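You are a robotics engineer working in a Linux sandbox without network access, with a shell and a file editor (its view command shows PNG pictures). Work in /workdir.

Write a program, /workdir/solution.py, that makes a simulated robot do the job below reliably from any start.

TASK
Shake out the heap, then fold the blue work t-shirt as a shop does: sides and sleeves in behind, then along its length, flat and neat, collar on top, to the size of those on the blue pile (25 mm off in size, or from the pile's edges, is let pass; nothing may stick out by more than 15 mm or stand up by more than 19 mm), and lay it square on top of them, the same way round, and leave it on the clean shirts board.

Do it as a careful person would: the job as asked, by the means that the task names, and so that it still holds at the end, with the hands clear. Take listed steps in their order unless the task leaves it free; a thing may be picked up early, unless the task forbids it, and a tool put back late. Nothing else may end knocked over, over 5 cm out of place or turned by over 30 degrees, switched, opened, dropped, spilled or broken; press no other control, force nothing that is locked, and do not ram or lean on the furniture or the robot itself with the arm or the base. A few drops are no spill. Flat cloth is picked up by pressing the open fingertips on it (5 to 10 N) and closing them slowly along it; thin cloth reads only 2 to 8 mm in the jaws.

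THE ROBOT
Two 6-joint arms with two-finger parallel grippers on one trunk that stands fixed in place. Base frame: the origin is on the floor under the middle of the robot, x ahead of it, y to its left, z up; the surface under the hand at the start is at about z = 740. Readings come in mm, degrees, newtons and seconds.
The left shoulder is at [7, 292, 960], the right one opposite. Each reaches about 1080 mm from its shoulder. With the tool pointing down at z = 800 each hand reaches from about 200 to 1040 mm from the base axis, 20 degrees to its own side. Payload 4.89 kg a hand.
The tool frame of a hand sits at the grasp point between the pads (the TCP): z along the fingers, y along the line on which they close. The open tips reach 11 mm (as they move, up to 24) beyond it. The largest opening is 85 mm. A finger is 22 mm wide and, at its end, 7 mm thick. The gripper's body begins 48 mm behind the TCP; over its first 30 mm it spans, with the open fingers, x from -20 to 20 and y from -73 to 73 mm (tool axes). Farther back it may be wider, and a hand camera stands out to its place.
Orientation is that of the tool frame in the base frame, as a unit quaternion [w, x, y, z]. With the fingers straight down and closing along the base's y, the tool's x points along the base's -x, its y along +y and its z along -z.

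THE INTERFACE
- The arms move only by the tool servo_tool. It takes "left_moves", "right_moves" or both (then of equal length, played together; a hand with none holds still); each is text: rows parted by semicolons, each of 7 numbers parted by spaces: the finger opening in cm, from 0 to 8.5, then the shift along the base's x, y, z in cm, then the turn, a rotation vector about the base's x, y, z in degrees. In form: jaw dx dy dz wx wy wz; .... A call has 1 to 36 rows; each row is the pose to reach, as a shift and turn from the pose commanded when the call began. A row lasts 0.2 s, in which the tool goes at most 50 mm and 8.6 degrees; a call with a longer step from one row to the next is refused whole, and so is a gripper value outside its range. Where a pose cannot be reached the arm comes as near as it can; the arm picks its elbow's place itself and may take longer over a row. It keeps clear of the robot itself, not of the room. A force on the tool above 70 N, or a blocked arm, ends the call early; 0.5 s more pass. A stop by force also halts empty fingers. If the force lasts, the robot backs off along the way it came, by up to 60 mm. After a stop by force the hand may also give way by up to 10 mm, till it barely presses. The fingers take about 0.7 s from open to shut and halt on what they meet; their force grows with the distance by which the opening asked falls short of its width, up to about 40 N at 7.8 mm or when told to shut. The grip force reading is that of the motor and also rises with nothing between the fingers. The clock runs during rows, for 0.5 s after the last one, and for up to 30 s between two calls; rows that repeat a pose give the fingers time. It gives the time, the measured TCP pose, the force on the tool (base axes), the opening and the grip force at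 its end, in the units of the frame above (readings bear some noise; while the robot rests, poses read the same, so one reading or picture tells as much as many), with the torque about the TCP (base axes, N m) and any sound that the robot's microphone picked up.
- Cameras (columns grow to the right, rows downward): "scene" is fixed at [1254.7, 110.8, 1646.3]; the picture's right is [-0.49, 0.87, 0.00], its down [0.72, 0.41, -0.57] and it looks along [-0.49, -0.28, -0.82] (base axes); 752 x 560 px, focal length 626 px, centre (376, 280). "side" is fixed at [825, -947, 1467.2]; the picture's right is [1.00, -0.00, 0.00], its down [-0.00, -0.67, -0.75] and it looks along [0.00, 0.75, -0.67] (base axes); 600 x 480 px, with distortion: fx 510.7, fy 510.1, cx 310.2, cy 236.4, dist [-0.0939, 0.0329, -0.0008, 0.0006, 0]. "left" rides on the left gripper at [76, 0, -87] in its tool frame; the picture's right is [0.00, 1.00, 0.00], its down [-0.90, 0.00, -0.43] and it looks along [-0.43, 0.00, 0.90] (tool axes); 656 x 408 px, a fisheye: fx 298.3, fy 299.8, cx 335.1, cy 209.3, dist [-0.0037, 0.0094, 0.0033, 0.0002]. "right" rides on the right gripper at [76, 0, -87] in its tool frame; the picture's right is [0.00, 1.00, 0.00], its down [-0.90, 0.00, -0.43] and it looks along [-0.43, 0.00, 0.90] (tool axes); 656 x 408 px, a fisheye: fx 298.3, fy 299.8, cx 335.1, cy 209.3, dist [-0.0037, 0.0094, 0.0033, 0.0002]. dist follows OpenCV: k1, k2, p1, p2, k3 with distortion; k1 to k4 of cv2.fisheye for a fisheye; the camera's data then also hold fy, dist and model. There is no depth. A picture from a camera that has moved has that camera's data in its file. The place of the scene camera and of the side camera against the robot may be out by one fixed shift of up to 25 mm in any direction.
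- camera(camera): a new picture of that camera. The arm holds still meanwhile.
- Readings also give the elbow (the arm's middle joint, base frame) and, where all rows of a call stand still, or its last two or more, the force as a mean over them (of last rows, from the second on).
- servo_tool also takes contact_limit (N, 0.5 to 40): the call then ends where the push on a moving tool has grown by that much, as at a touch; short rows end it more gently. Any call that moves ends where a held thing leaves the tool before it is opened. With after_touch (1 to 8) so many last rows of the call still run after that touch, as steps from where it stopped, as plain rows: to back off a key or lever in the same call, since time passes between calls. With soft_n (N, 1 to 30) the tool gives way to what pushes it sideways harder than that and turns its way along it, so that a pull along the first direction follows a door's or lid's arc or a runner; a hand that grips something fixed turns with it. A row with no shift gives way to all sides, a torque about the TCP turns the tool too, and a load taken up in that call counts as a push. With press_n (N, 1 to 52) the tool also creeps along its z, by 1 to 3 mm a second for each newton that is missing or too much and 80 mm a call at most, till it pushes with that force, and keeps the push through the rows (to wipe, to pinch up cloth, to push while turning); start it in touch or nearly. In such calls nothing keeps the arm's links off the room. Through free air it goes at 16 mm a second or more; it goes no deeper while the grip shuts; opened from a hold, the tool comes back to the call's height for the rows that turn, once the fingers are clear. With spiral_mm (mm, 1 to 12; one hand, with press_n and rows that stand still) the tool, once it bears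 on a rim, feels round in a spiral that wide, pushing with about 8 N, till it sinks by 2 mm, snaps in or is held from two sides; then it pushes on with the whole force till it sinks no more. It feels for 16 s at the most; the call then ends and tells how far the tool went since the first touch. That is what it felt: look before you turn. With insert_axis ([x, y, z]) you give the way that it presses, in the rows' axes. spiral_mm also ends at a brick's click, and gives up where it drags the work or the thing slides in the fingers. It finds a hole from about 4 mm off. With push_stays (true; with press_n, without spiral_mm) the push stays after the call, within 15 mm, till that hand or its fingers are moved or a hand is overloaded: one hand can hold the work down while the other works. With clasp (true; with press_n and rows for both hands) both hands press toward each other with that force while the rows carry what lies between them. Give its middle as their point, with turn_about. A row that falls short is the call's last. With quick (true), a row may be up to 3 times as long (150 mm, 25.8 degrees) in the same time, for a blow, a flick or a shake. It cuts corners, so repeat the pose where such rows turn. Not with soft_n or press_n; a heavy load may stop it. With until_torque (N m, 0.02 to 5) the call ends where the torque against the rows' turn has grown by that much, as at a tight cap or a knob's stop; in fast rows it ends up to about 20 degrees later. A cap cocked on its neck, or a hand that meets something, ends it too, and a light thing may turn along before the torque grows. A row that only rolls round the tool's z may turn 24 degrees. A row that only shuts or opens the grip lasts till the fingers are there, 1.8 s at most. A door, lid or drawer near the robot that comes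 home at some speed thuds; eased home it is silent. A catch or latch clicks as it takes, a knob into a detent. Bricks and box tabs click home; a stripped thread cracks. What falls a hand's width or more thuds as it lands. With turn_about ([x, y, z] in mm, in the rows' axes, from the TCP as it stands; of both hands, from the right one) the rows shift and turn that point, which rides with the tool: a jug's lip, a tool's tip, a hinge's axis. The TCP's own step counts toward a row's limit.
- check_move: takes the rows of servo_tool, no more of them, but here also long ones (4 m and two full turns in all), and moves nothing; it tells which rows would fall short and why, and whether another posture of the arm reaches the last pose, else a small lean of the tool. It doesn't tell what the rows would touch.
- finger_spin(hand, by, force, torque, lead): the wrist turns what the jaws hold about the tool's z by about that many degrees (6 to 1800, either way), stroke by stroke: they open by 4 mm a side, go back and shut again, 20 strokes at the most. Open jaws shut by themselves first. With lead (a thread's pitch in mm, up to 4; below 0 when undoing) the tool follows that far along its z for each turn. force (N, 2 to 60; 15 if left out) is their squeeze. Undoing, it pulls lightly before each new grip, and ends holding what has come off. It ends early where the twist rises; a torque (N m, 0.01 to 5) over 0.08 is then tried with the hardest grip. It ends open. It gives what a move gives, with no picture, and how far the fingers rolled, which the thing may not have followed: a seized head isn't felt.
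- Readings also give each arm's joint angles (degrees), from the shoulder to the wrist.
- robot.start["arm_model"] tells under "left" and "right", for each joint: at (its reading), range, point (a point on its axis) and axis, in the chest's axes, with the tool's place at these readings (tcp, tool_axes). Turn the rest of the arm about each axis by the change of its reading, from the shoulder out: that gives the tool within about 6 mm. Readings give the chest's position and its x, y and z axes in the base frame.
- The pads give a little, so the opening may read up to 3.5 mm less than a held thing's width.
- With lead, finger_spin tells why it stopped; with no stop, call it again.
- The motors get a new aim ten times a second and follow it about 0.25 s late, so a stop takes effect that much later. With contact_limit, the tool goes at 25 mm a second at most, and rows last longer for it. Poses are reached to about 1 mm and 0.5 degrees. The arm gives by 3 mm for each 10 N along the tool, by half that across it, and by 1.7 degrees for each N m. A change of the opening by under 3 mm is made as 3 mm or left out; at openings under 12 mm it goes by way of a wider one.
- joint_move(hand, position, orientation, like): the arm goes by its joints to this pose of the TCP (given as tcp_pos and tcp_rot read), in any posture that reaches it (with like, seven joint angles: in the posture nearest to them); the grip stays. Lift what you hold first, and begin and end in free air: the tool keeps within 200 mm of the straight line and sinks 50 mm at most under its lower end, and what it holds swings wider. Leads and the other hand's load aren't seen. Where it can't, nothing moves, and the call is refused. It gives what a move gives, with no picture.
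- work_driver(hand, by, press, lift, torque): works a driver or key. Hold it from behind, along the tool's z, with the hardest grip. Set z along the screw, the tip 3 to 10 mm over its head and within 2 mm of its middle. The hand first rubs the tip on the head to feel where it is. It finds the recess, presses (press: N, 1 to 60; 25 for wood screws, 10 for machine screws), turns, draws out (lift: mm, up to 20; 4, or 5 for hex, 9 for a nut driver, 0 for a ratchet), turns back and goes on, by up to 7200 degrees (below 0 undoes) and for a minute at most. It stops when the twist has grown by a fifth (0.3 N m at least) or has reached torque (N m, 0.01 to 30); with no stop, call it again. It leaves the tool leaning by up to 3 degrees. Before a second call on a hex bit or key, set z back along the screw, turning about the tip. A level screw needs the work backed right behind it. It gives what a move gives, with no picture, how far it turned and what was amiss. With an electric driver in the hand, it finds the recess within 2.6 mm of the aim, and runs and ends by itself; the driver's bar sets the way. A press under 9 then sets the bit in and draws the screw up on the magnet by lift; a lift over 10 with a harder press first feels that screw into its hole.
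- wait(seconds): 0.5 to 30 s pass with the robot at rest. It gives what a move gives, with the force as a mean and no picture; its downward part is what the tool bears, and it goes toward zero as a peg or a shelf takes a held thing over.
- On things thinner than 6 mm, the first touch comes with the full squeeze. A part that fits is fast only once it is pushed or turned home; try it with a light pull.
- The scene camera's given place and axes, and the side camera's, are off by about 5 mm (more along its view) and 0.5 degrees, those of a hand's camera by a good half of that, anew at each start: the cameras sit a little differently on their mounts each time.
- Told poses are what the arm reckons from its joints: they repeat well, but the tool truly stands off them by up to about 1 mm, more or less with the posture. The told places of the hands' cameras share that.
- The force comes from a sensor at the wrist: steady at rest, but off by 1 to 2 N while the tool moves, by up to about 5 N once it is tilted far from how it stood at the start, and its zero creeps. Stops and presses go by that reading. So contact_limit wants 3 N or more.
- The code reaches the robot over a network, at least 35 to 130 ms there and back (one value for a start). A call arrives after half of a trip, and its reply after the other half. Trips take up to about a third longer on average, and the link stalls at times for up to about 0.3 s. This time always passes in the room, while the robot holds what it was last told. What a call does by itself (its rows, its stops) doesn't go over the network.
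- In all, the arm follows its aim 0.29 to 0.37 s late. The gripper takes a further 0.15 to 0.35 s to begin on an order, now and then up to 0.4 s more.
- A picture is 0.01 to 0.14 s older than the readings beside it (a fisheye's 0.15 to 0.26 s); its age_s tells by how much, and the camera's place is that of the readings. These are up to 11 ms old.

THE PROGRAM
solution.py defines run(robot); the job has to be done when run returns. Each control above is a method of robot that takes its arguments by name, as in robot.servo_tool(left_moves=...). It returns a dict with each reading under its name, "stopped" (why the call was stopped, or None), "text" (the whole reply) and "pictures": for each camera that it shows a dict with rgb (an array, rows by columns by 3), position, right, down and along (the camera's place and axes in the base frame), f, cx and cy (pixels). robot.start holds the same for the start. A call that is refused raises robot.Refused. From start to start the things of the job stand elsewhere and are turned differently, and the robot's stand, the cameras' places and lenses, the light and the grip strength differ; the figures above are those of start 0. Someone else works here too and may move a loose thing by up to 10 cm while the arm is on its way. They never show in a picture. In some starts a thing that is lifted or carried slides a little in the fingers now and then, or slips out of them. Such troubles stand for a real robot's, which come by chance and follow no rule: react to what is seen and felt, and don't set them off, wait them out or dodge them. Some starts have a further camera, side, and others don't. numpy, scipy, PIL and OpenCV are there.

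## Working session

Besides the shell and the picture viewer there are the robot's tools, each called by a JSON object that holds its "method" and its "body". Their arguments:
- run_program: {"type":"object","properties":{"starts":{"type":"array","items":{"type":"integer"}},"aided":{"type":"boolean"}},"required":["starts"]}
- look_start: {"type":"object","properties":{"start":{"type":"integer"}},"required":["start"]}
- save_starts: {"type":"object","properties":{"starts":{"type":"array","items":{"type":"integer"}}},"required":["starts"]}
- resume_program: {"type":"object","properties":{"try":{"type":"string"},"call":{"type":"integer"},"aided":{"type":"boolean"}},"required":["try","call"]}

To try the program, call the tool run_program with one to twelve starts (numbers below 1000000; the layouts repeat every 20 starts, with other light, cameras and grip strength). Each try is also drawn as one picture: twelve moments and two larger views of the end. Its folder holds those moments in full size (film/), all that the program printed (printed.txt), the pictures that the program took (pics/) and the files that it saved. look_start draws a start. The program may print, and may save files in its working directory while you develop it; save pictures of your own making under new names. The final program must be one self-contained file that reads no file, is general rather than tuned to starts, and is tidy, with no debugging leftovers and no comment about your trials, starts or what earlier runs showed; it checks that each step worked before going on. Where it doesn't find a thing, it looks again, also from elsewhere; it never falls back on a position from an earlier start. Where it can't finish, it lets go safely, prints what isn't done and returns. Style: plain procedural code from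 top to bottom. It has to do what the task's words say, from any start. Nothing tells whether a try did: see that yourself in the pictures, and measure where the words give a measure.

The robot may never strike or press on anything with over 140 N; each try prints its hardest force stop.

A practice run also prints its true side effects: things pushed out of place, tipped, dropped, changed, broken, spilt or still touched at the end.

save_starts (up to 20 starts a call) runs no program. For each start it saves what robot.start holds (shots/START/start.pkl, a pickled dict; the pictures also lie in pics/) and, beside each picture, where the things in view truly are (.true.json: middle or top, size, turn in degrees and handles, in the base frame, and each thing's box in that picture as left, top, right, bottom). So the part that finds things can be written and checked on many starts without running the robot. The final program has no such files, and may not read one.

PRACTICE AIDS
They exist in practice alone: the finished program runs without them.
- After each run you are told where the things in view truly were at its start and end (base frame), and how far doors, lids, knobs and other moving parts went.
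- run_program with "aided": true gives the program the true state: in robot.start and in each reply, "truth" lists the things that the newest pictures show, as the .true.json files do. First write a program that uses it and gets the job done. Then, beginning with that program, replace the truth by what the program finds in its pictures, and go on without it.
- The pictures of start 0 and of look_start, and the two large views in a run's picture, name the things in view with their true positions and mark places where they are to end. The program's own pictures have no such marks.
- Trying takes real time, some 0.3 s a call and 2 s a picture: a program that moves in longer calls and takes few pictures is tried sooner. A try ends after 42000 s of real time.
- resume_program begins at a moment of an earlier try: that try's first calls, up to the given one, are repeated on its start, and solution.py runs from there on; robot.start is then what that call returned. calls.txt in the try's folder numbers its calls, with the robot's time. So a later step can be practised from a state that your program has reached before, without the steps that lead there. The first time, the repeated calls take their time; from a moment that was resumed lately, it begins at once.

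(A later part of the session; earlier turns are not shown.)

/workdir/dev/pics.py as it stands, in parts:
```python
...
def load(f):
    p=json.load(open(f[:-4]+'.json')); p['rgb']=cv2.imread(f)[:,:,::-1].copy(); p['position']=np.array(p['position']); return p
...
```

```bash
cd /workdir; sed -n 730,1115p dev/prog.py
```

```text
def lay_down(span):
    """Stretch the shirt between the hands, shake it, draw it up over the table's edge and lower
    it. The hands end without tension between them, or it would jump when let go."""
    def both(*points):
        return {hand: [spot(S.edge + x + lead * (hand == "right"), S.hem_y + gap * (hand == "left"),
                            height, -90 * SIDE[hand]) for x, lead, gap, height in points] for hand in HANDS}

    ways = both((0, 0, span, 590))
    apart = 0.07 * abs(here("left")[2] - here("right")[2])
    for hand in HANDS:
        first = changed(here(hand), max(90 - here(hand)[2], 0) * Z)
        ways[hand][:0] = first, changed((first + ways[hand][0]) / 2, apart * SIDE[hand] * Y)
    move(60, **ways)
    shake(HANDS, 80)
    peek("scene")  # DBG
    tension = (S.last["right_wrist_force"][1] - S.last["left_wrist_force"][1]) / 2
    slack = span - np.clip(5 * (tension - 1), 0, 70)
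    move(45, **both((-35, 0, span, 560), (-35, 0, span, 400), (220, 10, span, 220),
                    (420, 40, (span + slack) / 2, 100), (425, 42, slack, 30)))
    check_hold("right")


def upend():
    """Shake the shirt with the held side nearly upright, so that nothing stays draped over it."""
    move(60, left=[changed(here("left"), 200 * Z), spot(S.edge + 70, 170, 880, -45)],
         right=[changed(here("right"), 60 * Z), spot(S.edge + 70, -15, 340, 90, (0, 60))])
    shake(HANDS, 100)
    peek("scene")  # DBG


def spread_further():
    """Look at the shirt and take the next step towards having it flat, front upward and with its
    collar to the left. Once it is, returns the grips at both ends of its near fold line."""
    if holds("right"):
        patch, tone = see_shirt(left=S.hem_y + 470)
    else:
        patch, tone = see_shirt(left=S.hem_y + 540, right=S.hem_y + 110)
    collar, front = find_collar(patch), print_on(patch, tone) is not None
    note("area", area(patch), "front", front, "turns", S.turns)  # DBG
    lengthwise = (area(patch) > 110000 and collar.error < 6.5 and collar.axis[1] < -0.4
                  and collar.middle[1] > S.hem_y + 400)
    shoulder = shoulder_grip(patch, collar, 190) if lengthwise else None
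    corner = find_hem_corner(patch, collar) if shoulder and not holds("right") else None
    if corner and front and corner.flaw < 35 and collar.error < 3.2 and area(patch) > 235000:
        half = S.size[1] / 2
        hem = corner.place + (HALF_HEM - half + TAPER / 2) * corner.hem + 18 * corner.side
        return shoulder_grip(patch, collar, half + 8) or shoulder, (hem, azimuth(left_of(corner.hem)))
    S.turns += 1
    if shoulder and holds("right"):
        pinch(left=shoulder)
        if not front or VAR.get("upend"):
            upend()
        lay_down(580)
        let_go(*HANDS)
    elif corner and S.turns < 7:
        hem = np.maximum(corner.seen + 20 * (corner.hem + corner.side), (S.edge + 22, -np.inf))
        pinch(left=shoulder, right=(hem, 90))
        lay_down(np.clip(np.linalg.norm(hem - shoulder[0]) + 14, 585, 630))
        let_go(*HANDS)
    else:
        S.turns = 0
        lay_down(min(shake_out(patch) - 25, 700))
        let_go("left")
    return None


# ---------------------------------------------------------------- the board

def pile_pose():
    return vec(*S.pile.middle, S.pile.yaw)


def beside_board(hand, pose, ends, back, height, lean):
    """A waypoint with the shut fingers beside a long side of the board, or one of its `ends`,
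    `back` short of the middle; `pose` is the pile's place and heading."""
    yaw = pose[2] - 90 * ends
    ahead, out = heading(yaw), SIDE[hand] * left_of(heading(yaw))
    place = pose[:2] + 8 * heading(pose[2]) - back * ahead + (BOARD[ends] / 2 + 27) * out
    return spot(*place, height + 0.08 * lean, yaw - 90 * SIDE[hand], lean * (0.5 * ahead - 0.87 * out) - 8 * out)


def plan_shift(goal, ends):
    """As much of the board's way as one clasp allows: its end, where to clasp, and the leans."""
    now = pile_pose()
    for most in (23, 30):
        for share in (1, 0.85, 0.7, 0.55, 0.4, 0.25):
            poses = np.linspace(now, now + share * (goal - now), 5)
            room = [(beside_board(hand, pose, ends, 0, 0, 0)[0] - S.edge - 28) / heading(pose[2] - 90 * ends)[0]
                    for pose in poses for hand in HANDS]
            back = min(BOARD[1 - ends] / 2 - 45, *room)
            leans = [[needed_lean(hand, changed(beside_board(hand, pose, ends, back, 40, 0), -16 * SIDE[hand] * Y),
                                  heading(pose[2] - 90 * ends - 60 * SIDE[hand]), most)
                      for pose in poses] for hand in HANDS]
            if back > -100 and None not in leans[0] + leans[1]:
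                return poses[-1], back, dict(zip(HANDS, map(max, leans)))
    raise Setback("the board is out of reach")


def shift_board(goal, ends, gap):
    """Clasp the board between both hands and slide it towards this pose, pile and all. The fingers
    come down with this further gap; returns whether they got past the shirts."""
    goal, back, lean = plan_shift(goal, ends)
    now = pile_pose()
    note("shift", now.round(), goal.round(), ends, round(back), lean)  # DBG

    def beside(hand, height):
        out = SIDE[hand] * left_of(heading(now[2] - 90 * ends))
        return changed(beside_board(hand, now, ends, back, height, lean[hand]), np.r_[gap * out, 0])

    move(70, **{hand: [beside(hand, height) for height in (170, S.top + 12)] for hand in HANDS})
    send({hand: [(0, *(beside(hand, 2.7) - here(hand))[:3] * share, 0, 0, 0) for share in (0.5, 1)]
          for hand in HANDS}, contact_limit=8)
    clear = max(here(hand)[2] for hand in HANDS) < 8.5
    if clear:
        send({hand: [(0,) * 7] * (10 + gap // 3) for hand in HANDS}, press_n=13, clasp=True)
        way = np.r_[(goal - now)[:2], 0, 0, 0, (goal - now)[2]]
        count = int(np.clip(np.hypot(np.linalg.norm(way[:2]) / 16, way[5] / 3.5), 8, 30))
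        shares = (1 - np.cos(np.linspace(0, np.pi, count + 1)[1:])) / 2
        pivot = np.r_[now[:2] - measured("right")[0][:2], 0]
        send({hand: [(0, *share * way) for share in shares] for hand in HANDS}, turn_about=pivot.tolist())
        S.pile.middle, S.pile.yaw = goal[:2], goal[2]
    out = np.r_[left_of(heading(S.pile.yaw - 90 * ends)), 0]
    move(**{hand: [changed(here(hand), (off + gap) * SIDE[hand] * out + up * Z)
                   for off, up in ((8, 1), (10, 25), (22, 170))] for hand in HANDS})
    return clear


def nudge_board(distance):
    """Push the board from its fold end alone, so that no finger is in the way at the other."""
    ahead = np.r_[heading(S.pile.yaw), 0]
    way = beside_board("right", pile_pose(), 1, 0, 2.7, 0)
    move(70, right=[changed(way, up * Z) for up in (170, S.top + 12)])
    move(20, right=[way, changed(way, 16 * ahead), changed(way, (16 + distance) * ahead)])
    move(right=[changed(way, (distance + 4) * ahead + up * Z) for up in (1, 25, 170)])
    look_at_pile()


def look_at_pile():
    S.pile = pile_from_above(over_pile(left=[over_table(400)]), S.rim)


def bring_board(goal, stacked):
    """Slide the board until the pile stands at this pose. It is clasped by its sides while it
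    points away from the robot, and by its ends while it lies across. Once the shirt is stacked,
    the pile's outline no longer tells where the board is, and the hands' own way counts."""
    change = vec(S.edge + 208, -236, 60)
    across, gap = goal[2] > change[2], 12 * stacked
    for _ in range(9):
        miss = pile_pose() - goal
        if np.linalg.norm(miss[:2]) < 13 and abs(miss[2]) < 3:
            return
        ends = S.pile.yaw > change[2] + (-5 if across else 1.5)
        if not shift_board(goal if ends == across else change, int(ends), gap):
            gap = min(gap + 15, 45)
        if not stacked:
            look_at_pile()
    raise Setback("the board did not slide into place")


def return_board(home):
    for _ in range(2):
        bring_board(home, True)
        look_at_pile()
        if np.linalg.norm(S.pile.middle - home[:2]) < 32 and abs(S.pile.yaw - home[2]) < 15:
            return
    raise Setback("the board is not back in its place")


# ---------------------------------------------------------------- folding

def take_fold_line(shoulder, hem):
    """Pinch the near fold line at both ends. At the hem front and back are loose: if the back
    stays on the table, it is pinched again from a wider opening. Returns that opening."""
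    grips = {"left": shoulder}
    for opening in VAR.get("hem", (54, 68, 82)):
        pinch(**grips, right=(*hem, opening))
        low, grips = here("right"), {}
        move(rest=2, right=[changed(low, 40 * Z)]); lies_under("right", *hem)  # DBG
        move(rest=3, right=[changed(low, 70 * Z)])
        peek("scene", "side")  # DBG
        if not lies_under("right", *hem) or opening > 80:
            return opening
        move(right=[changed(low, 5 * Z)])
        let_go("right")


def fold_sides(shoulder, hem):
    """Hang the shirt from one fold line, lay the far side down and fold back over it."""
    span = np.clip(np.linalg.norm(hem[0] - shoulder[0]) + 3, 620, 632)
    note("g span", round(np.linalg.norm(hem[0] - shoulder[0]) + 3))  # DBG
    taken = {"left": 0, "right": (take_fold_line(shoulder, hem) - PINCH) / 2}
    up, out = heading(LANE_YAW), heading(LANE_YAW - 90)
    collar = vec(S.edge + 172, FOLD_Y) + S.size[0] * up
    hang, lay = {}, {}
    for hand, down, width, spare in (("left", 54, S.size[1], 8), ("right", 54 + span, S.size[1] - TAPER, 0)):
        edge = collar - down * up - width / 2 * out
        points = [(far, height + spare - taken[hand], 0) for far, height in (
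            (2 * width - 430, 300), (2 * width - 500, 530), (2 * width - 500, 504),
            (width + 33, width - 17), (width - 60, width - 60))]
        points += [(32 + taken[hand], 36, 35), (14 + taken[hand], 16, 45)]
        ways = [spot(*edge + far * out, height, LANE_YAW - 90 - 90 * SIDE[hand], lean * out)
                for far, height, lean in points]
        ways[0][1] = (ways[0][1] + here(hand)[1]) / 2
        hang[hand], lay[hand] = [changed(here(hand), (80 - here(hand)[2]) * Z)] + ways[:2], ways[2:]
    move(48, rest=5, **hang)
    check_hold(*HANDS)
    peek("scene", "side")  # DBG
    move(35, **lay)
    check_hold(*HANDS)
    let_go(*HANDS, opening=24)


def measure_strip():
    """Check the shirt with its sides folded in. Returns the grips for the fold across it and
    the pose that the pile needs to have at its hem."""
    patch, tone = see_shirt(60, left=FOLD_Y + 230, right=FOLD_Y - 160)
    box, motif = box_of(patch, LANE_YAW), print_on(patch, tone)
    axis = -heading(box.yaw)
    middle = box.middle - (box.length / 2 - 6) * axis
    if motif is None or np.linalg.norm(motif - middle - 260 * axis) > 70 or abs(box.yaw - LANE_YAW) > 12:
        raise Setback("the shirt does not lie straight with its front up")
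    length, width = S.size
    points = GRID[patch] - middle
    levels = np.arange(55, SHIRT_LENGTH - 40, 15)
    for _ in range(3):
        side = near_side(axis)
        down, across = points @ axis, points @ side
        slices = [across[np.abs(down - level) < 4] for level in levels]
        if not all(map(len, slices)):
            raise Setback("the shirt has come out short")
        near, far = vec(*map(np.max, slices)) + CELL / 2, vec(*map(np.min, slices)) - CELL / 2
        drift, offset = np.polyfit(levels, (near + far) / 2, 1)
        axis = unit(axis + drift * side)
    note("strip near", near.round().astype(int).tolist(), "far", far.round().astype(int).tolist(), "length", round(down.max()), "axis", round(azimuth(axis), 1))  # DBG
    if np.abs(near - far - width + TAPER * levels / SHIRT_LENGTH).max() > 26:
        raise Setback("the sides are not folded in evenly")
    centre = middle + offset * side
    chest = centre + 0.58 * length * axis
    pictures = close_views("left", chest - 0.08 * length * axis, azimuth(-axis), 20)
    heights = relief(pictures, chest, azimuth(axis), (0.85 * length, width - 45), np.arange(-6.0, 70, 2))[1]
    note("strip heights", np.percentile(heights, [10, 50, 99]))  # DBG
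    if np.ptp(np.percentile(heights, (10, 99))) > 23:
        raise Setback("the sides do not lie flat behind")
    fold, inset = middle + length * axis, VAR.get("inset", 22)
    grips = {"left": fold + (np.interp(length, levels, far) + inset) * side,
             "right": fold + (np.interp(length, levels, near) - 27) * side}
    grips["right"][0] = max(grips["right"][0], S.edge + 26)
    place = centre + (down.max() + 46 + length / 2) * axis
    return SimpleNamespace(grips=grips, centre=centre + length * axis, axis=axis,
                           pile=vec(min(place[0], S.edge + 115), place[1], azimuth(-axis)))


def fold_onto_pile(strip):
    """Pinch the shirt's edges at the fold and draw it along: the hem end rolls under the chest,
    and both slide onto the pile."""
    az = azimuth(-strip.axis) - 90
    pinch(left=(strip.grips["left"], az, VAR.get("open", PINCH), -8), right=(strip.grips["right"], az + 19, VAR.get("open", PINCH), 20))
    end = S.pile.middle - (S.size[0] / 2 - VAR.get("short", 8)) * heading(S.pile.yaw) + VAR.get("shift", 6) * left_of(heading(S.pile.yaw))
    way = np.linalg.norm(end - strip.centre)
    high = VAR.get("h", 100)
    paths = {hand: [] for hand in HANDS}
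    for gone, height, toe, dodge in ((10, 40, 1, 3), (90, high, 1, 22), (300, high, 0.7, 15),
                                     (460, max(S.top + 70, high * VAR.get("h3", 0)), 0.3, 15),
                                     (way - 50, S.top + 50, 0, 14), (way, S.top + 26, 0, 14)):
        share = gone / way
        angle = share * (S.pile.yaw - 90 - az + VAR.get("steer", -1))
        for hand, twist, lean in (("left", 0, -8 * toe * heading(az)),
                                  ("right", 19, 10 * toe * heading(az) - dodge * strip.axis)):
            arm = turn(0, 0, angle)[:2, :2] @ (strip.grips[hand] - strip.centre)
            place = strip.centre + share * (end - strip.centre) + arm
            paths[hand].append(spot(*place, height, az + twist + angle, lean))
    move(35, **paths)
    check_hold(*HANDS)
    peek("scene", "side")  # DBG
    let_go(*HANDS, opening=30)
    move(60, left=[changed(here("left"), 90 * Z), over_table(400)], right=[changed(here("right"), 90 * Z)])


def pat(place, level):
    """Press the shirt down at this place, gently."""
    move(70, right=[spot(*place, level + up, S.pile.yaw - 90, jaw=VAR.get("patjaw", 30)) for up in (90, 18)])
    send({"right": [(S.jaw["right"], 0, 0, -down, 0, 0, 0) for down in (20, 42)]}, contact_limit=7)
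    move(right=[changed(here("right"), 70 * Z)])


def check_stack():
    """Pat down what stands up, and measure the shirt against the pile under it."""
    pile, ahead = S.pile, heading(S.pile.yaw)
    for pats in range(VAR.get("pats", 2), -1, -1):
        points, heights = relief(close_views("right", pile.middle, pile.yaw, S.top + 20), pile.middle - 25 * ahead,
                                 pile.yaw, (S.size[0] - 66, S.size[1] - 16), S.rim + np.arange(0.0, 90, 2))
        level, peak = np.percentile(heights, (50, 99.5))
        note("stack heights", np.percentile(heights, [10, 50, 90, 99, 99.5, 99.9]), "rim", S.rim)  # DBG
        peek("scene")  # DBG
        if peak - level < VAR.get("flat", 12) or not pats:
            break
        high = points[heights >= peak]
        pat(high[np.linalg.norm(high - np.median(high, axis=0), axis=1).argmin()], level - S.rim + S.top - 16)
    stack = pile_from_above(over_pile(), level - 8)
    beyond = np.abs((stack.rim - pile.middle) @ np.c_[ahead, left_of(ahead)]).max(axis=0) - vec(*S.size) / 2
    note("beyond", beyond.round(), "print", None if stack.print is None or pile.print is None else ((stack.print - pile.print) @ np.c_[ahead, left_of(ahead)]).round())  # DBG
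    if level < S.rim + 17 or stack.print is None or (stack.print - pile.middle) @ ahead > 0:
        raise Setback("the shirt does not lie on the pile with its front up")
    if peak - level > 21 or VAR.pop("redo", 0):
        raise Setback("the shirt does not lie flat")
    if beyond.max() > 28:
        raise Setback("the shirt does not lie square on the pile")


# ---------------------------------------------------------------- the job

def put_down():
    """Lower what the hands still hold onto the table, let go and take them out of the way."""
    holding = [hand for hand in HANDS if holds(hand)]
    for hand in [hand for hand in HANDS if hand not in holding] + holding[1:]:
        let_go(hand, opening=85, back=70)
        way = changed(here(hand), (0, 120 * SIDE[hand], max(200 - here(hand)[2], 0)))
        move(60, **{hand: [way, over_table(60 + 500 * SIDE[hand])]})
    for hand in holding[:1]:
        way = changed(here(hand), max(420 - here(hand)[2], 0) * Z)
        move(60, **{hand: [way] + [spot(S.edge + x, 230, height, -45 * SIDE[hand])
                                   for x, height in ((130, max(way[2], 600)), (250, 330), (220, 120))]})
        let_go(hand, opening=85, back=70)
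        move(60, **{hand: [over_table(60 + 300 * SIDE[hand])]})


def fold_lengthwise():
    """Go on until the shirt lies front upward with its sides folded in behind."""
    while S.last["t"] < PATIENCE:
        try:
            grips = spread_further()
            if grips:
                S.turns = 0
                fold_sides(*grips)
                return measure_strip()
        except Setback as setback:
            print(f"Another try: {setback}.")
            note("SETBACK", setback)  # DBG
            put_down()
    raise Setback("the shirt did not come to lie flat with its sides folded in")


def stack_shirt(strip):
    """Fold the shirt onto the pile. If that goes wrong and there is time, take it off again."""
    try:
        fold_onto_pile(strip)
        check_stack()
        return True
    except Setback as setback:
        if S.last["t"] > PATIENCE - 120:
            raise
        print(f"Another try: {setback}.")
        note("SETBACK", setback)  # DBG
    if here("right")[1] < S.pile.middle[1] + 100 and not any(map(holds, HANDS)):
        pinch(right=(S.pile.middle - 60 * heading(S.pile.yaw), S.pile.yaw - 90, PINCH, 0, S.top + 20))
    put_down()
    return False


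def run(robot):
    S.robot, S.last = robot, robot.start
    S.jaw, S.edge, S.turns = {hand: 85.0 for hand in HANDS}, 590.0, 0
    begin(robot)  # DBG
    try:
        measure_pile(survey())
        done = False
        while not done:
            strip = fold_lengthwise()
            VAR['real'] = VAR.get('real', 1e9) + 1500  # DBG
            look_at_pile()
            home = pile_pose()
            try:
                bring_board(strip.pile, False)
                nudge_board(24)
                done = stack_shirt(strip)
            finally:
                if any(map(holds, HANDS)):
                    put_down()
                return_board(home)
        print("The shirt lies folded on the pile.")
    except Setback as setback:
        print(f"Not done: {setback}.")
        note("NOT DONE", setback)  # DBG
        put_down()
```

```bash
cd /workdir; cat dev/dbg.py; cat dev/x10.py; cat dev/mk.sh; cat dev/pics.py; cat /tmp/st.py; ls runs/014_start253; ls runs/014_start253/film
```

```text
# ---- development helpers
import time, traceback, os
IDS={0: (556, 70, 587), 1: (554, 85, 508), 2: (601, 135, 620), 3: (548, 121, 538), 4: (550, 106, 518), 5: (589, 113, 600), 6: (553, 97, 572), 7: (550, 106, 518), 8: (538, 156, 585), 9: (650, 181, 572), 10: (592, 139, 568), 11: (549, 111, 548), 12: (605, 155, 549), 13: (556, 73, 569), 14: (549, 115, 664), 15: (541, 148, 538), 16: (540, 153, 517), 17: (557, 63, 504), 18: (576, 174, 699), 19: (554, 86, 647)}
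VAR={}; D=SimpleNamespace(n=0,im=None,k=0,file=None,limit=1e9,tr=None)
class Enough(BaseException): pass
def begin(robot):
    D.t0=time.time(); D.file=open('log.txt','w'); D.cpu=time.process_time()
    name=os.path.basename(os.getcwd()); D.start=int(name.split('start')[1]) if 'start' in name else 0
    VAR.update(variant(D.start)); note(name,VAR,time.strftime('%H:%M:%S'))
def note(*a): print('     ',*a,file=D.file,flush=True)
def log(tag='',cam=None):
    import inspect
    D.n+=1; r={**S.last,**(cam or {})}; who='>'.join(f.function for f in inspect.stack(0)[2:5][::-1] if f.function not in('run','work','<listcomp>','<module>','send'))
    extra=[l for l in r['text'].split('\n') if not l.startswith(('t:','left_','right_','chest','left joints','right joints','truth'))] if 'photo' not in str(tag) else []
    if cam: print(f"{D.n:3d} {tag}",file=D.file,flush=True)
    else: print(f"{D.n:3d} [{time.time()-D.t0:5.0f}s t={r['t']:.1f}] {who} {tag or ''}", *(f"{h[0]}:{np.round(here(h)[:6]).astype(int).tolist()} F{np.round(r[h+'_wrist_force'],1).tolist()} w{r[h+'_width']} g{r[h+'_finger_force']:.0f}".replace(', ',',') for h in HANDS),*extra,file=D.file,flush=True)
    t=r.get('truth') or []; t=t['things'] if isinstance(t,dict) else t
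    for x in t:
        if 'own_corners' in x and 'photo' in str(tag): note('   T',str(np.array(x['own_corners']+[x['neck']]).astype(int).tolist()).replace(', ',','),x['lies_open'],x['top_z'])
    if r['t']>VAR.get('limit',1e9) or time.time()-D.t0>VAR.get('real',1e9): raise Enough()
def peek(*cams):
    for c in cams:
        if c in S.robot.start['pictures'] or c!='side':
            try: log('photo '+c,S.robot.camera(camera=c))
            except S.robot.Refused: pass
def show(tone,patch):
    D.k+=1; D.name=f'map{D.k:02d}_{D.n:03d}.png'; D.im=np.ascontiguousarray(np.clip(tone[...,::-1]*160,0,255).astype(np.uint8))
    cv2.drawContours(D.im,cv2.findContours(np.uint8(patch),cv2.RETR_EXTERNAL,cv2.CHAIN_APPROX_NONE)[0],-1,(0,255,255),1); mark()
def glance(tone,found):
    D.k+=1; im=np.ascontiguousarray(np.clip(tone[...,::-1]**.6*220,0,255).astype(np.uint8))
    for f in found: cv2.drawContours(im,cv2.findContours(np.uint8(f),cv2.RETR_EXTERNAL,cv2.CHAIN_APPROX_NONE)[0],-1,(0,255,255),1)
    D.side=im[::-1,::-1]; cv2.imwrite(f'tip{D.k:02d}_{D.n:03d}.png',D.side)
def chart(H):
    D.k+=1; m=np.nanmedian(H); im=cv2.applyColorMap(np.uint8(np.clip((np.nan_to_num(H)-m+20)/45,0,1)*255),cv2.COLORMAP_TURBO); im[np.isnan(H)]=0
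    cv2.imwrite(f'high{D.k:02d}_{D.n:03d}.png',im[::-1,::-1])
def mark(*pts,size=3):
    if D.im is None: return
    for p in pts: cv2.circle(D.im,tuple(int(round(v)) for v in ((p-CORNER)/CELL)[::-1]),size,(0,0,255),-1)
    cv2.imwrite(D.name,D.im[::-1,::-1])
def study(p,hand):
    if not VAR.get('study',1): return
    o=OTHER[hand]; move(75,**{o:[over_table(450*SIDE[o])],hand:[changed(here(hand),(0,0,max(0,200-here(hand)[2])))]}); peek('scene','side')
    for dx,dy in ((-70,0),(50,0),(-10,120),(-10,-120))[:VAR.get('views',4)]:
        move(75,rest=2,**{hand:[spot(min(p[0]+dx,900),p[1]+dy-40*SIDE[hand]*0,250,-90*SIDE[hand],jaw=85)]}); peek(hand)
def extra():
    if not VAR.get('pat'): return
    a=heading(S.pile.yaw); o=left_of(a)
    for u,v in ((-130,118),(-130,-118),(0,-118),(0,118)):
        p=S.pile.middle+u*a+v*o
        move(70,right=[spot(*p,S.top+up,S.pile.yaw-90,jaw=60) for up in (75,35)])
        send({'right':[(60,0,0,-d,0,0,0) for d in (20,42)]},contact_limit=6); move(right=[changed(here('right'),60*Z)]); peek('right')
    study(S.pile.middle,'right')
def variant(k): return {}
work=run
def run(robot):
    try: work(robot)
    except Enough: note('time limit')
    except Exception: note(traceback.format_exc()); print(traceback.format_exc()[-300:])
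    note('end',time.strftime('%H:%M:%S'),'cpu',round(time.process_time()-D.cpu,1))
def variant(k):
    return dict(real=2.9*3600,**{
     240:dict(hem=(28,54,82)), 241:dict(), 242:dict(hem=(46,62,82),upend=1,inset=15), 245:dict(hem=(28,62,82),h=85),
     246:dict(upend=1,inset=30), 247:dict(hem=(66,82)), 250:dict(hem=(28,54,82),inset=30,h=85), 253:dict(hem=(46,62,82),patjaw=0),
     255:dict(steer=0,patjaw=60), 256:dict(hem=(66,82),upend=1,inset=15), 257:dict(redo=1), 259:dict(hem=(46,62,82),h=125)}[k])
#!/bin/sh
# mk.sh [extra.py]: development build of solution.py
cd /workdir; cat dev/prog.py dev/dbg.py $1 > solution.py
"""pics.py: the saved pictures of a run, each with the log line of the move before it"""
import glob,json,re,cv2,numpy as np
def load(f):
    p=json.load(open(f[:-4]+'.json')); p['rgb']=cv2.imread(f)[:,:,::-1].copy(); p['position']=np.array(p['position']); return p
def listing(d):
    F=[f for f in sorted(glob.glob(d+'/pics/*.png')) if '/000_' not in f]; out=[]; last=''; it=iter(F)
    for l in open(d+'/log.txt'):
        m=re.match(r'\s*(\d+) photo (\w+)',l)
        if m:
            f=next(it,None)
            if f is None: break
            assert f.endswith(m[2]+'.png'),(f,l); out.append((int(m[1]),last,f))
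        elif re.match(r'\s*\d+ \[',l): last=l.split('] ')[1].split(' ')[0]
    return out
def program():
    G={}; exec(open('/workdir/dev/prog.py').read(),G)
    for n in('note','show','mark','chart','glance','peek'): G[n]=lambda *a,**k:None
    G['VAR']={}; return G,G['S']
import sys; sys.path.insert(0,'/workdir/dev'); from pics import *
G,S=program(); G['move']=lambda *a,**k:None
for d in sorted(glob.glob('/workdir/runs/013_*')):
    L=[f for n,w,f in listing(d) if 'measure_strip>see_shirt' in w]; t=open(d+'/log.txt').read(); S.edge,S.clear=[float(v) for v in re.search(r'edge (\S+) top \S+ clear (\S+)',t).groups()]
    for a,b in zip(L[::2],L[1::2]):
        P={'left':load(a),'right':load(b)}; G['photo']=P.get; patch,tone=G['see_shirt'](60,left=585,right=195); c=G['find_collar'](patch); box=G['box_of'](patch,82); ax=-G['heading'](box.yaw); top=box.middle-box.length/2*ax; pr=G['print_on'](patch,tone); M=np.c_[ax,G['near_side'](ax)]
        print(d[-3:],'err',round(c.error,1),'collar-top',((c.middle-top)@M).round(),'print',None if pr is None else ((pr-top)@M).round(),round(box.yaw,1),round(box.length),round(box.width),G['area'](patch))
calls.txt
film
film.png
high03_012.png
high14_092.png
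high20_136.png
high21_148.png
high22_160.png
log.txt
map01_002.png
map02_004.png
map04_012.png
map05_015.png
map10_045.png
map11_056.png
map12_067.png
map13_084.png
map15_094.png
map16_101.png
map17_108.png
map18_115.png
map19_120.png
map23_163.png
map24_180.png
map25_187.png
pics
printed.txt
solution.py
tip06_022.png
tip07_024.png
tip08_033.png
tip09_035.png
00_0s.png
01_28s.png
02_47s.png
03_70s.png
04_96s.png
05_111s.png
06_145s.png
07_163s.png
08_205s.png
09_253s.png
10_292s.png
11_358s.png
```

View /workdir/runs/014_start253/film.png

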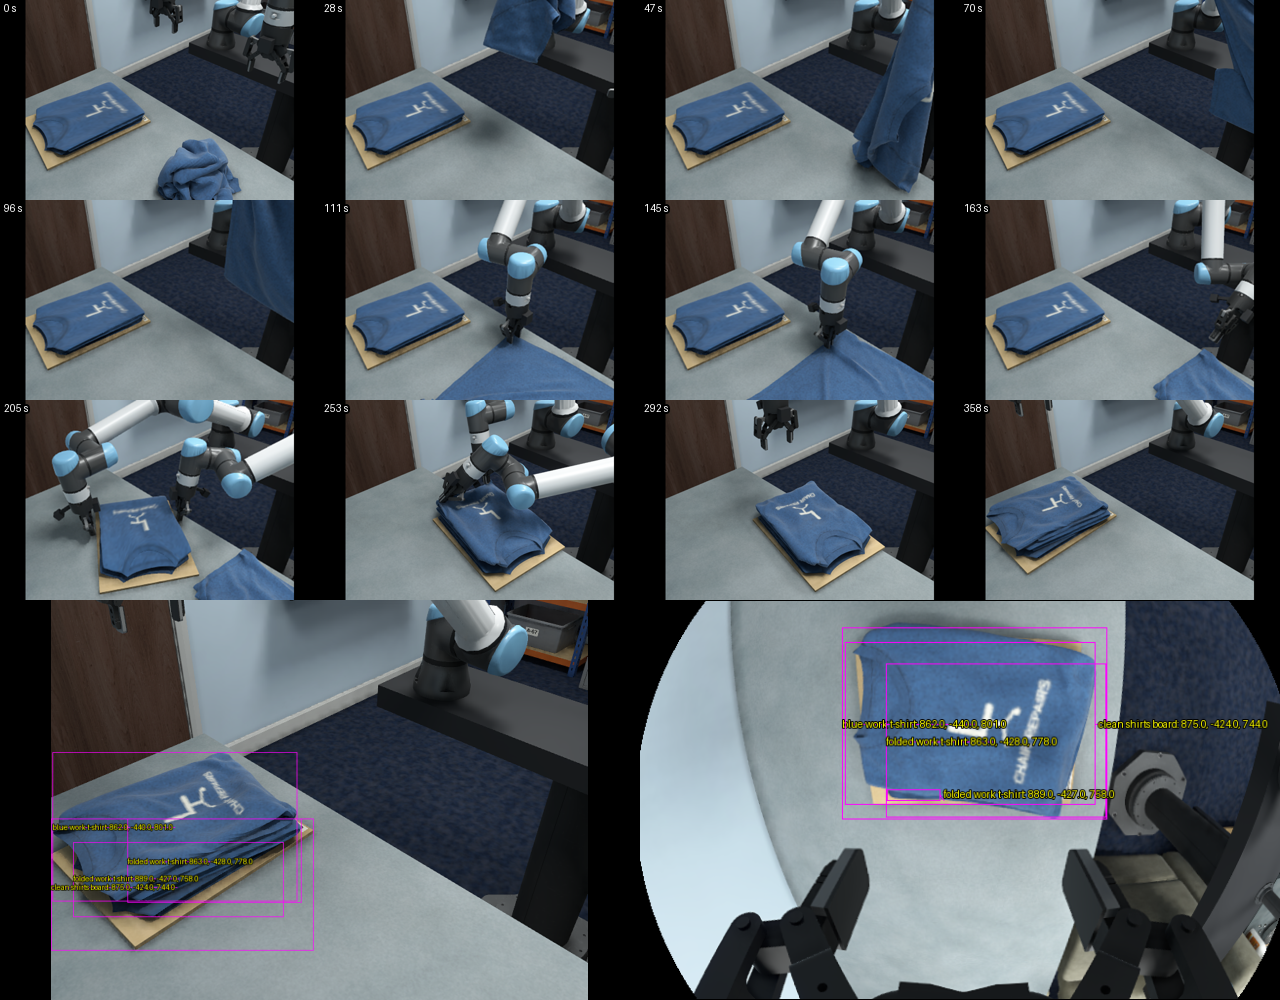

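View /workdir/runs/014_start247/film.png

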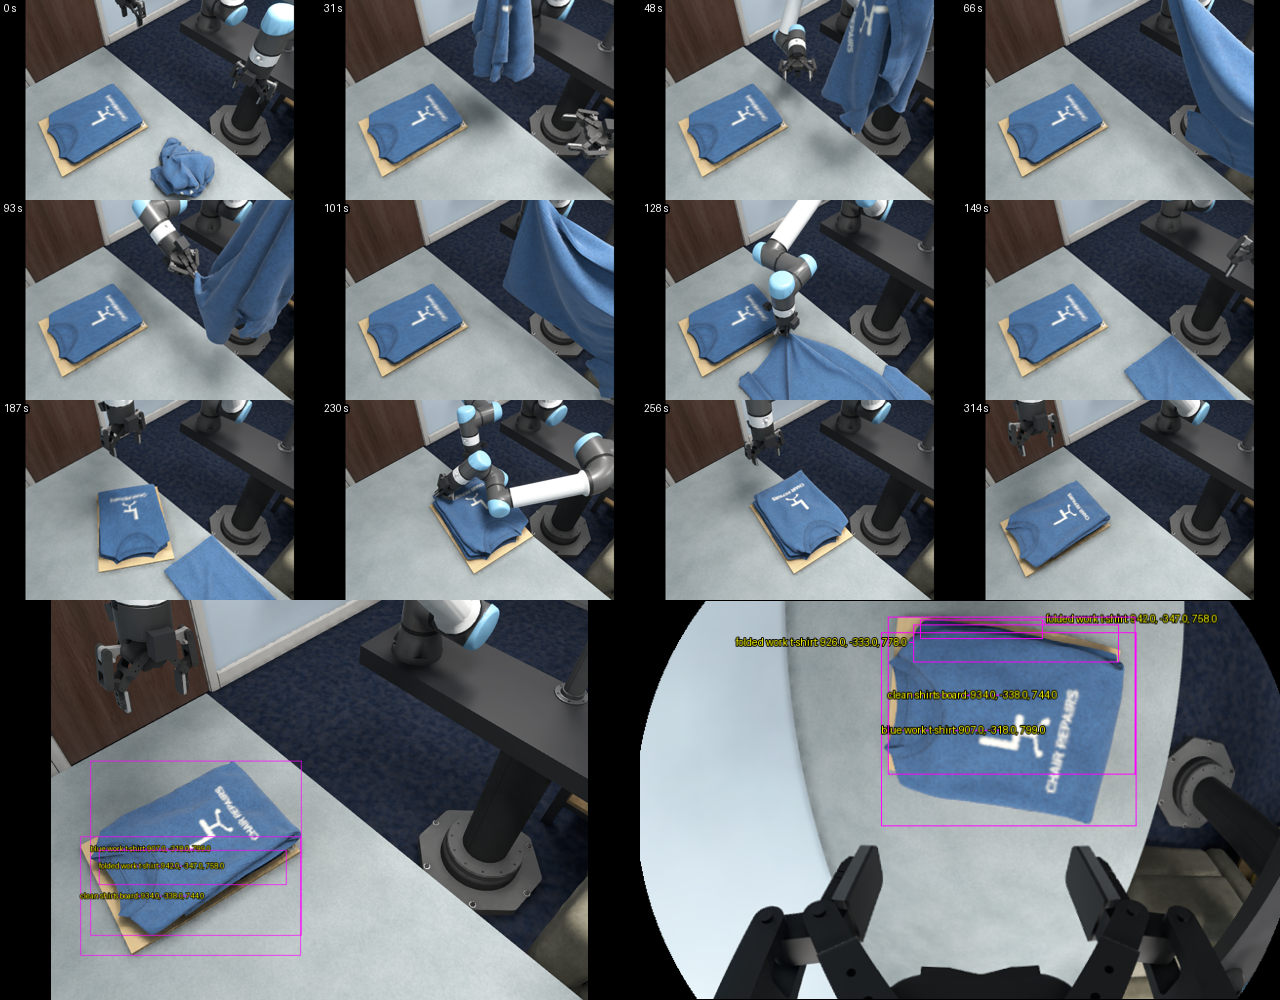

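```bash
cd /workdir; cat runs/014_start253/printed.txt; cat runs/014_start247/printed.txt; cat dev/lg.sh; sh dev/lg.sh runs/014_start247/log.txt 80 200 | cut -c1-260
```

```text
The shirt lies folded on the pile.
The shirt lies folded on the pile.
#!/bin/sh
# lg.sh log [from] [to]: short form of a log
grep -v -e ' photo ' -e ' T \[\[' -e close_views $1 | sed -e "s/{'quick': True}//" -e 's/\[ *[0-9]*s t=/[/' -e 's/ F\[[^]]*\]//g' -e 's/ g[0-9]*//g' | cut -c1-${W:-170} | sed -n "${2:-1},${3:-400}p"
 97 [182.2] bring_board>shift_board {'turn_about': [-89.15769305966182, 147.80065786797925, 0.0]} l:[640,-200,2,-30,6,-4] w0.0 r:[918,-363,4,150,-6,3] w0.0
 98 [184.1] bring_board>shift_board>move  l:[625,-192,172,-30,7,-4] w0.0 r:[935,-371,172,150,-2,4] w0.0
 99 [187.0] look_at_pile>over_pile>move  l:[617,400,440,0,20,0] w84.8 r:[785,-226,401,90,0,0] w85.2
      pile 29 [ 806.4 -232.3] 59.4 371 289 [ 757.8203  -283.46506]
      shift [ 806. -232.   59.] [ 703. -189.   82.] 1 49 {'left': 13.296875, 'right': 0.0}
101 [189.8] bring_board>shift_board>move  l:[881,-10,59,-121,-4,-20] w0.0 r:[655,-392,57,60,4,7] w0.0
102 [193.0] bring_board>shift_board {'contact_limit': 8} l:[882,-9,4,-121,-4,-20] w0.0 r:[656,-392,3,60,4,7] w0.0 stopped in row 2 (left hand): the force on the tool chan
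103 [195.6] bring_board>shift_board {'press_n': 13, 'clasp': True} l:[874,-23,4,-120,-4,-20] w0.0 r:[665,-377,3,59,4,6] w0.0
104 [198.3] bring_board>shift_board {'turn_about': [142.7744202651446, 146.86692546171798, 0.0]} l:[687,29,4,-98,4,-20] w0.0 r:[630,-378,3,82,1,7] w0.0
105 [200.1] bring_board>shift_board>move  l:[688,46,174,-98,4,-20] w0.0 r:[627,-395,173,82,1,8] w0.0
106 [202.4] look_at_pile>over_pile>move  l:[617,400,441,0,20,0] w85.2 r:[683,-178,400,90,0,0] w84.8
      pile 29 [ 702.9 -189.3] 82.0 370 289 [ 681.7774  -245.21625]
108 [204.5] nudge_board>move  l:[617,400,441,0,20,0] w85.2 r:[673,-402,60,82,1,8] w0.0
109 [206.4] nudge_board>move  l:[617,400,441,0,20,0] w85.2 r:[679,-361,3,82,1,8] w0.0
110 [208.2] nudge_board>move  l:[618,400,441,0,20,0] w85.2 r:[676,-374,173,82,1,8] w0.0
111 [210.1] look_at_pile>over_pile>move  l:[618,400,439,0,20,0] w85.2 r:[683,-179,400,90,0,0] w85.2
      pile 29 [ 706.7 -164.4] 81.9 370 289 [ 688.28125 -227.87584]
113 [213.2] fold_onto_pile>pinch>move  l:[892,329,5,-7,-8,1] w36.4 r:[670,360,8,11,24,5] w36.8
114 [221.9] fold_onto_pile>pinch>work_jaws {'press_n': 7} l:[892,329,4,-7,-8,1] w4.4 r:[672,360,8,11,24,5] w6.4
115 [224.1] stack_shirt>fold_onto_pile>pinch  l:[891,329,4,-7,-8,1] w2.0 r:[672,359,9,11,24,5] w6.4
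116 [229.9] stack_shirt>fold_onto_pile>move  l:[790,-359,70,-10,29,-31] w2.0 r:[568,-323,70,10,2,14] w3.2
119 [232.1] stack_shirt>fold_onto_pile>let_go  l:[769,-336,103,-10,29,-31] w30.0 r:[567,-334,113,10,2,14] w30.0
120 [236.1] stack_shirt>fold_onto_pile>move  l:[618,400,440,0,20,0] w85.2 r:[567,-333,203,10,2,14] w30.0
      stack heights [59. 65. 71. 87. 89. 93.] rim 29.0
130 [245.3] check_stack>pat>move  l:[617,400,440,0,20,0] w85.2 r:[818,-183,84,-8,0,0] w30.0
131 [247.6] stack_shirt>check_stack>pat {'contact_limit': 7} l:[618,400,440,0,20,0] w85.2 r:[819,-183,55,-8,0,0] w30.0 stopped in row 2 (right hand): the force on the too
132 [248.6] check_stack>pat>move  l:[618,400,441,0,20,0] w85.2 r:[818,-183,123,-8,0,0] w30.0
      stack heights [59. 65. 71. 87. 89. 91.] rim 29.0
142 [258.1] check_stack>pat>move  l:[617,399,441,0,20,0] w85.2 r:[814,-220,84,-8,0,0] w30.4
143 [260.3] stack_shirt>check_stack>pat {'contact_limit': 7} l:[617,399,441,0,20,0] w85.2 r:[814,-220,55,-8,0,0] w30.4 stopped in row 2 (right hand): the force on the too
144 [261.4] check_stack>pat>move  l:[618,399,440,0,20,0] w85.2 r:[814,-220,124,-8,0,0] w30.4
      stack heights [59. 65. 71. 85. 85. 87.] rim 29.0
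154 [270.2] check_stack>over_pile>move  l:[617,400,440,0,20,0] w85.2 r:[687,-154,400,90,0,0] w85.2
      pile 57 [ 696.1 -163.1] 82.4 390 294 [ 664.1278  -219.32556]
      beyond [ 6. 15.] print [ 5. 25.]
      shift [ 707. -164.   82.] [ 806. -236.   60.] 1 51 {'left': 10.6015625, 'right': 0.0}
156 [272.9] bring_board>shift_board>move  l:[690,82,58,-98,3,-18] w0.0 r:[623,-382,57,82,1,8] w0.0
157 [275.8] return_board>bring_board>shift_board {'contact_limit': 8} l:[690,82,3,-98,3,-18] w0.0 r:[624,-380,3,82,1,8] w0.0
158 [279.2] return_board>bring_board>shift_board {'press_n': 13, 'clasp': True} l:[687,55,4,-98,3,-17] w0.0 r:[628,-352,3,82,1,7] w0.0
159 [281.8] return_board>bring_board>shift_board {'turn_about': [78.99498705731742, 191.01483236830813, 0.0]} l:[866,-23,4,-120,-3,-17] w0.0 r:[662,-380,3,60,4,6] w0.0
160 [283.7] bring_board>shift_board>move  l:[882,0,173,-120,-1,-19] w0.0 r:[646,-406,173,60,4,7] w0.0
      shift [ 806. -236.   60.] [ 912. -321.    3.] 0 61 {'left': 11.6796875, 'right': 0.0}
161 [286.0] bring_board>shift_board>move  l:[615,-187,58,-30,19,-4] w0.0 r:[943,-377,58,150,-5,4] w0.0
162 [288.8] return_board>bring_board>shift_board {'contact_limit': 8} l:[615,-188,4,-30,19,-4] w0.0 r:[943,-377,1,150,-5,4] w0.0
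163 [292.3] return_board>bring_board>shift_board {'press_n': 13, 'clasp': True} l:[640,-202,4,-30,19,-4] w0.0 r:[919,-364,2,150,-4,4] w0.0
164 [296.6] return_board>bring_board>shift_board {'turn_about': [-114.79999999999995, 129.5, 0.0]} l:[847,-165,4,-87,7,-17] w0.0 r:[865,-486,3,93,1,6] w0.0
165 [298.5] bring_board>shift_board>move  l:[846,-134,172,-87,7,-18] w0.0 r:[865,-517,172,93,1,6] w0.0
      shift [ 912. -321.    3.] [ 931. -336.   -7.] 0 150 {'left': 5.2109375, 'right': 0.0}
166 [300.0] bring_board>shift_board>move  l:[761,-140,58,-87,3,-13] w0.0 r:[781,-516,57,93,-1,8] w0.0
167 [302.9] return_board>bring_board>shift_board {'contact_limit': 8} l:[761,-139,3,-87,3,-13] w0.0 r:[780,-517,2,93,0,8] w0.0
168 [306.3] return_board>bring_board>shift_board {'press_n': 13, 'clasp': True} l:[763,-168,3,-87,3,-12] w0.0 r:[779,-489,3,93,0,7] w0.0
169 [308.6] return_board>bring_board>shift_board {'turn_about': [133.49541963457978, 171.03957673785237, 0.0]} l:[810,-159,3,-97,1,-12] w0.0 r:[771,-478,3,83,1,7] w0.0
170 [310.4] bring_board>shift_board>move  l:[814,-130,172,-97,2,-13] w0.0 r:[765,-507,172,83,1,8] w0.0
171 [313.4] look_at_pile>over_pile>move  l:[617,400,440,0,20,0] w84.8 r:[901,-325,400,90,11,1] w85.2
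      pile 29 [ 928.2 -312.8] -5.7 415 301 [ 851.9987  -292.97836]
      end 20:41:33 cpu 8.9
```

```bash
cd /workdir; ls runs/014_start247/pics | head -20; ls runs/014_start247/pics | wc -l; f=$(ls runs/014_start247/pics/*true* | tail -1); echo $f; cat $f | head -c 3000; echo; tail -5 runs/014_start247/calls.txt | cut -c1-300
```

```text
000_left.json
000_left.png
000_right.json
000_right.png
000_scene.json
000_scene.png
000_side.json
000_side.png
002_right.json
002_right.png
004_right.json
004_right.png
007_right.json
007_right.png
009_right.json
009_right.png
011_right.json
011_right.png
013_right.json
013_right.png
120


168 306.3 s servo_tool
169 308.6 s servo_tool
170 310.4 s servo_tool
171 313.4 s servo_tool
172 313.5 s camerals: cannot access 'runs/014_start247/pics/*true*': No such file or directory
```

```bash
cd /workdir; ls shots | head -30; cat shots/7/pics/*scene*.true.json | python3 -c "
import json,sys
d=json.load(sys.stdin)
for x in (d['things'] if isinstance(d,dict) else d): print(x)
"; grep ' T ' runs/014_start247/log.txt | tail -12
```

```text
0
1
10
11
12
13
14
15
16
17
18
19
2
3
4
5
6
7
8
9
{'name': 'clean shirts board', 'top': [941.0, -344.0, 781.0], 'size': [300.0, 390.0], 'yaw': -99.0}
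{'name': 'blue work t-shirt', 'centre': [807.0, 83.0, 784.0], 'corners': [[870.0, 158.0, 802.0], [717.0, 153.0, 743.0], [741.0, -62.0, 747.0], [915.0, 11.0, 750.0]], 'top_z': 884.0, 'own_corners': [[713.0, 75.0, 743.0], [817.0, 101.0, 742.0], [726.0, -42.0, 752.0], [738.0, 142.0, 741.0]], 'lies_open': 0.12, 'neck': [916.0, 51.0, 744.0], 'box': [288, 376, 491, 560]}
## shirt geometry (fitted): hem 475, length 650 from collar chord; (lateral,down): neck pt (78,0), shoulder seam (208,65), sleeve tip (372,177), cuff low (288,293), armpit (225,265). truth sleeve corner is 30 mm in from tip.
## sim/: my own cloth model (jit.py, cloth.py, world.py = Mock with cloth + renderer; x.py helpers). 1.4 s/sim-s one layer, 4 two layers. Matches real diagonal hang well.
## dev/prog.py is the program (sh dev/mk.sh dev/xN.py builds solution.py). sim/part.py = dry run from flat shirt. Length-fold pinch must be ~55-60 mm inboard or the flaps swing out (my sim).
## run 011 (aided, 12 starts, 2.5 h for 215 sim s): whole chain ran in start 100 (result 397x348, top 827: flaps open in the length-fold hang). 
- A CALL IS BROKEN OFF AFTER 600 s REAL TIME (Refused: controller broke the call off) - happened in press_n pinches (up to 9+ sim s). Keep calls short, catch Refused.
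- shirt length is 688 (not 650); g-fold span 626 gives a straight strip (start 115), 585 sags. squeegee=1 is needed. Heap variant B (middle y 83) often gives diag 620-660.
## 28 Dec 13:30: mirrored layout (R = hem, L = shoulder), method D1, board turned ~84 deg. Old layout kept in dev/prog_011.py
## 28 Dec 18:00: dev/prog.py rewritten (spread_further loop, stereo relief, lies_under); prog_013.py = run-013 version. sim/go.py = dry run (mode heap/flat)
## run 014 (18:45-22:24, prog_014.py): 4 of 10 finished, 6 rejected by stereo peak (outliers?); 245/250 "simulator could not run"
         T [[683,-73,795],[763,-64,796],[654,-109,798],[772,-108,812],[731,2,790]] 0.3 823.0
         T [[683,-73,795],[763,-64,796],[654,-109,798],[772,-108,812],[731,2,790]] 0.3 823.0
         T [[683,-73,795],[763,-64,796],[654,-109,798],[772,-108,812],[731,2,790]] 0.3 823.0
         T [[683,-73,795],[763,-64,796],[654,-109,798],[772,-108,812],[731,2,790]] 0.3 823.0
         T [[683,-73,795],[763,-64,796],[654,-109,798],[772,-108,812],[731,2,790]] 0.3 823.0
         T [[683,-73,795],[763,-64,796],[654,-109,798],[772,-108,812],[731,2,790]] 0.3 823.0
         T [[683,-73,795],[763,-64,796],[654,-109,798],[772,-108,812],[731,2,790]] 0.3 823.0
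         T [[683,-73,795],[763,-64,796],[654,-109,798],[772,-108,812],[731,2,790]] 0.3 823.0
         T [[683,-73,795],[763,-64,796],[654,-109,798],[772,-108,812],[731,2,790]] 0.3 823.0
         T [[683,-73,795],[763,-64,796],[654,-109,798],[772,-108,812],[731,2,790]] 0.3 823.0
         T [[683,-73,795],[763,-64,796],[654,-109,798],[772,-108,812],[731,2,790]] 0.3 823.0
         T [[1018,-304,795],[1032,-384,795],[981,-277,797],[988,-395,812],[1096,-349,790]] 0.3 823.0
```

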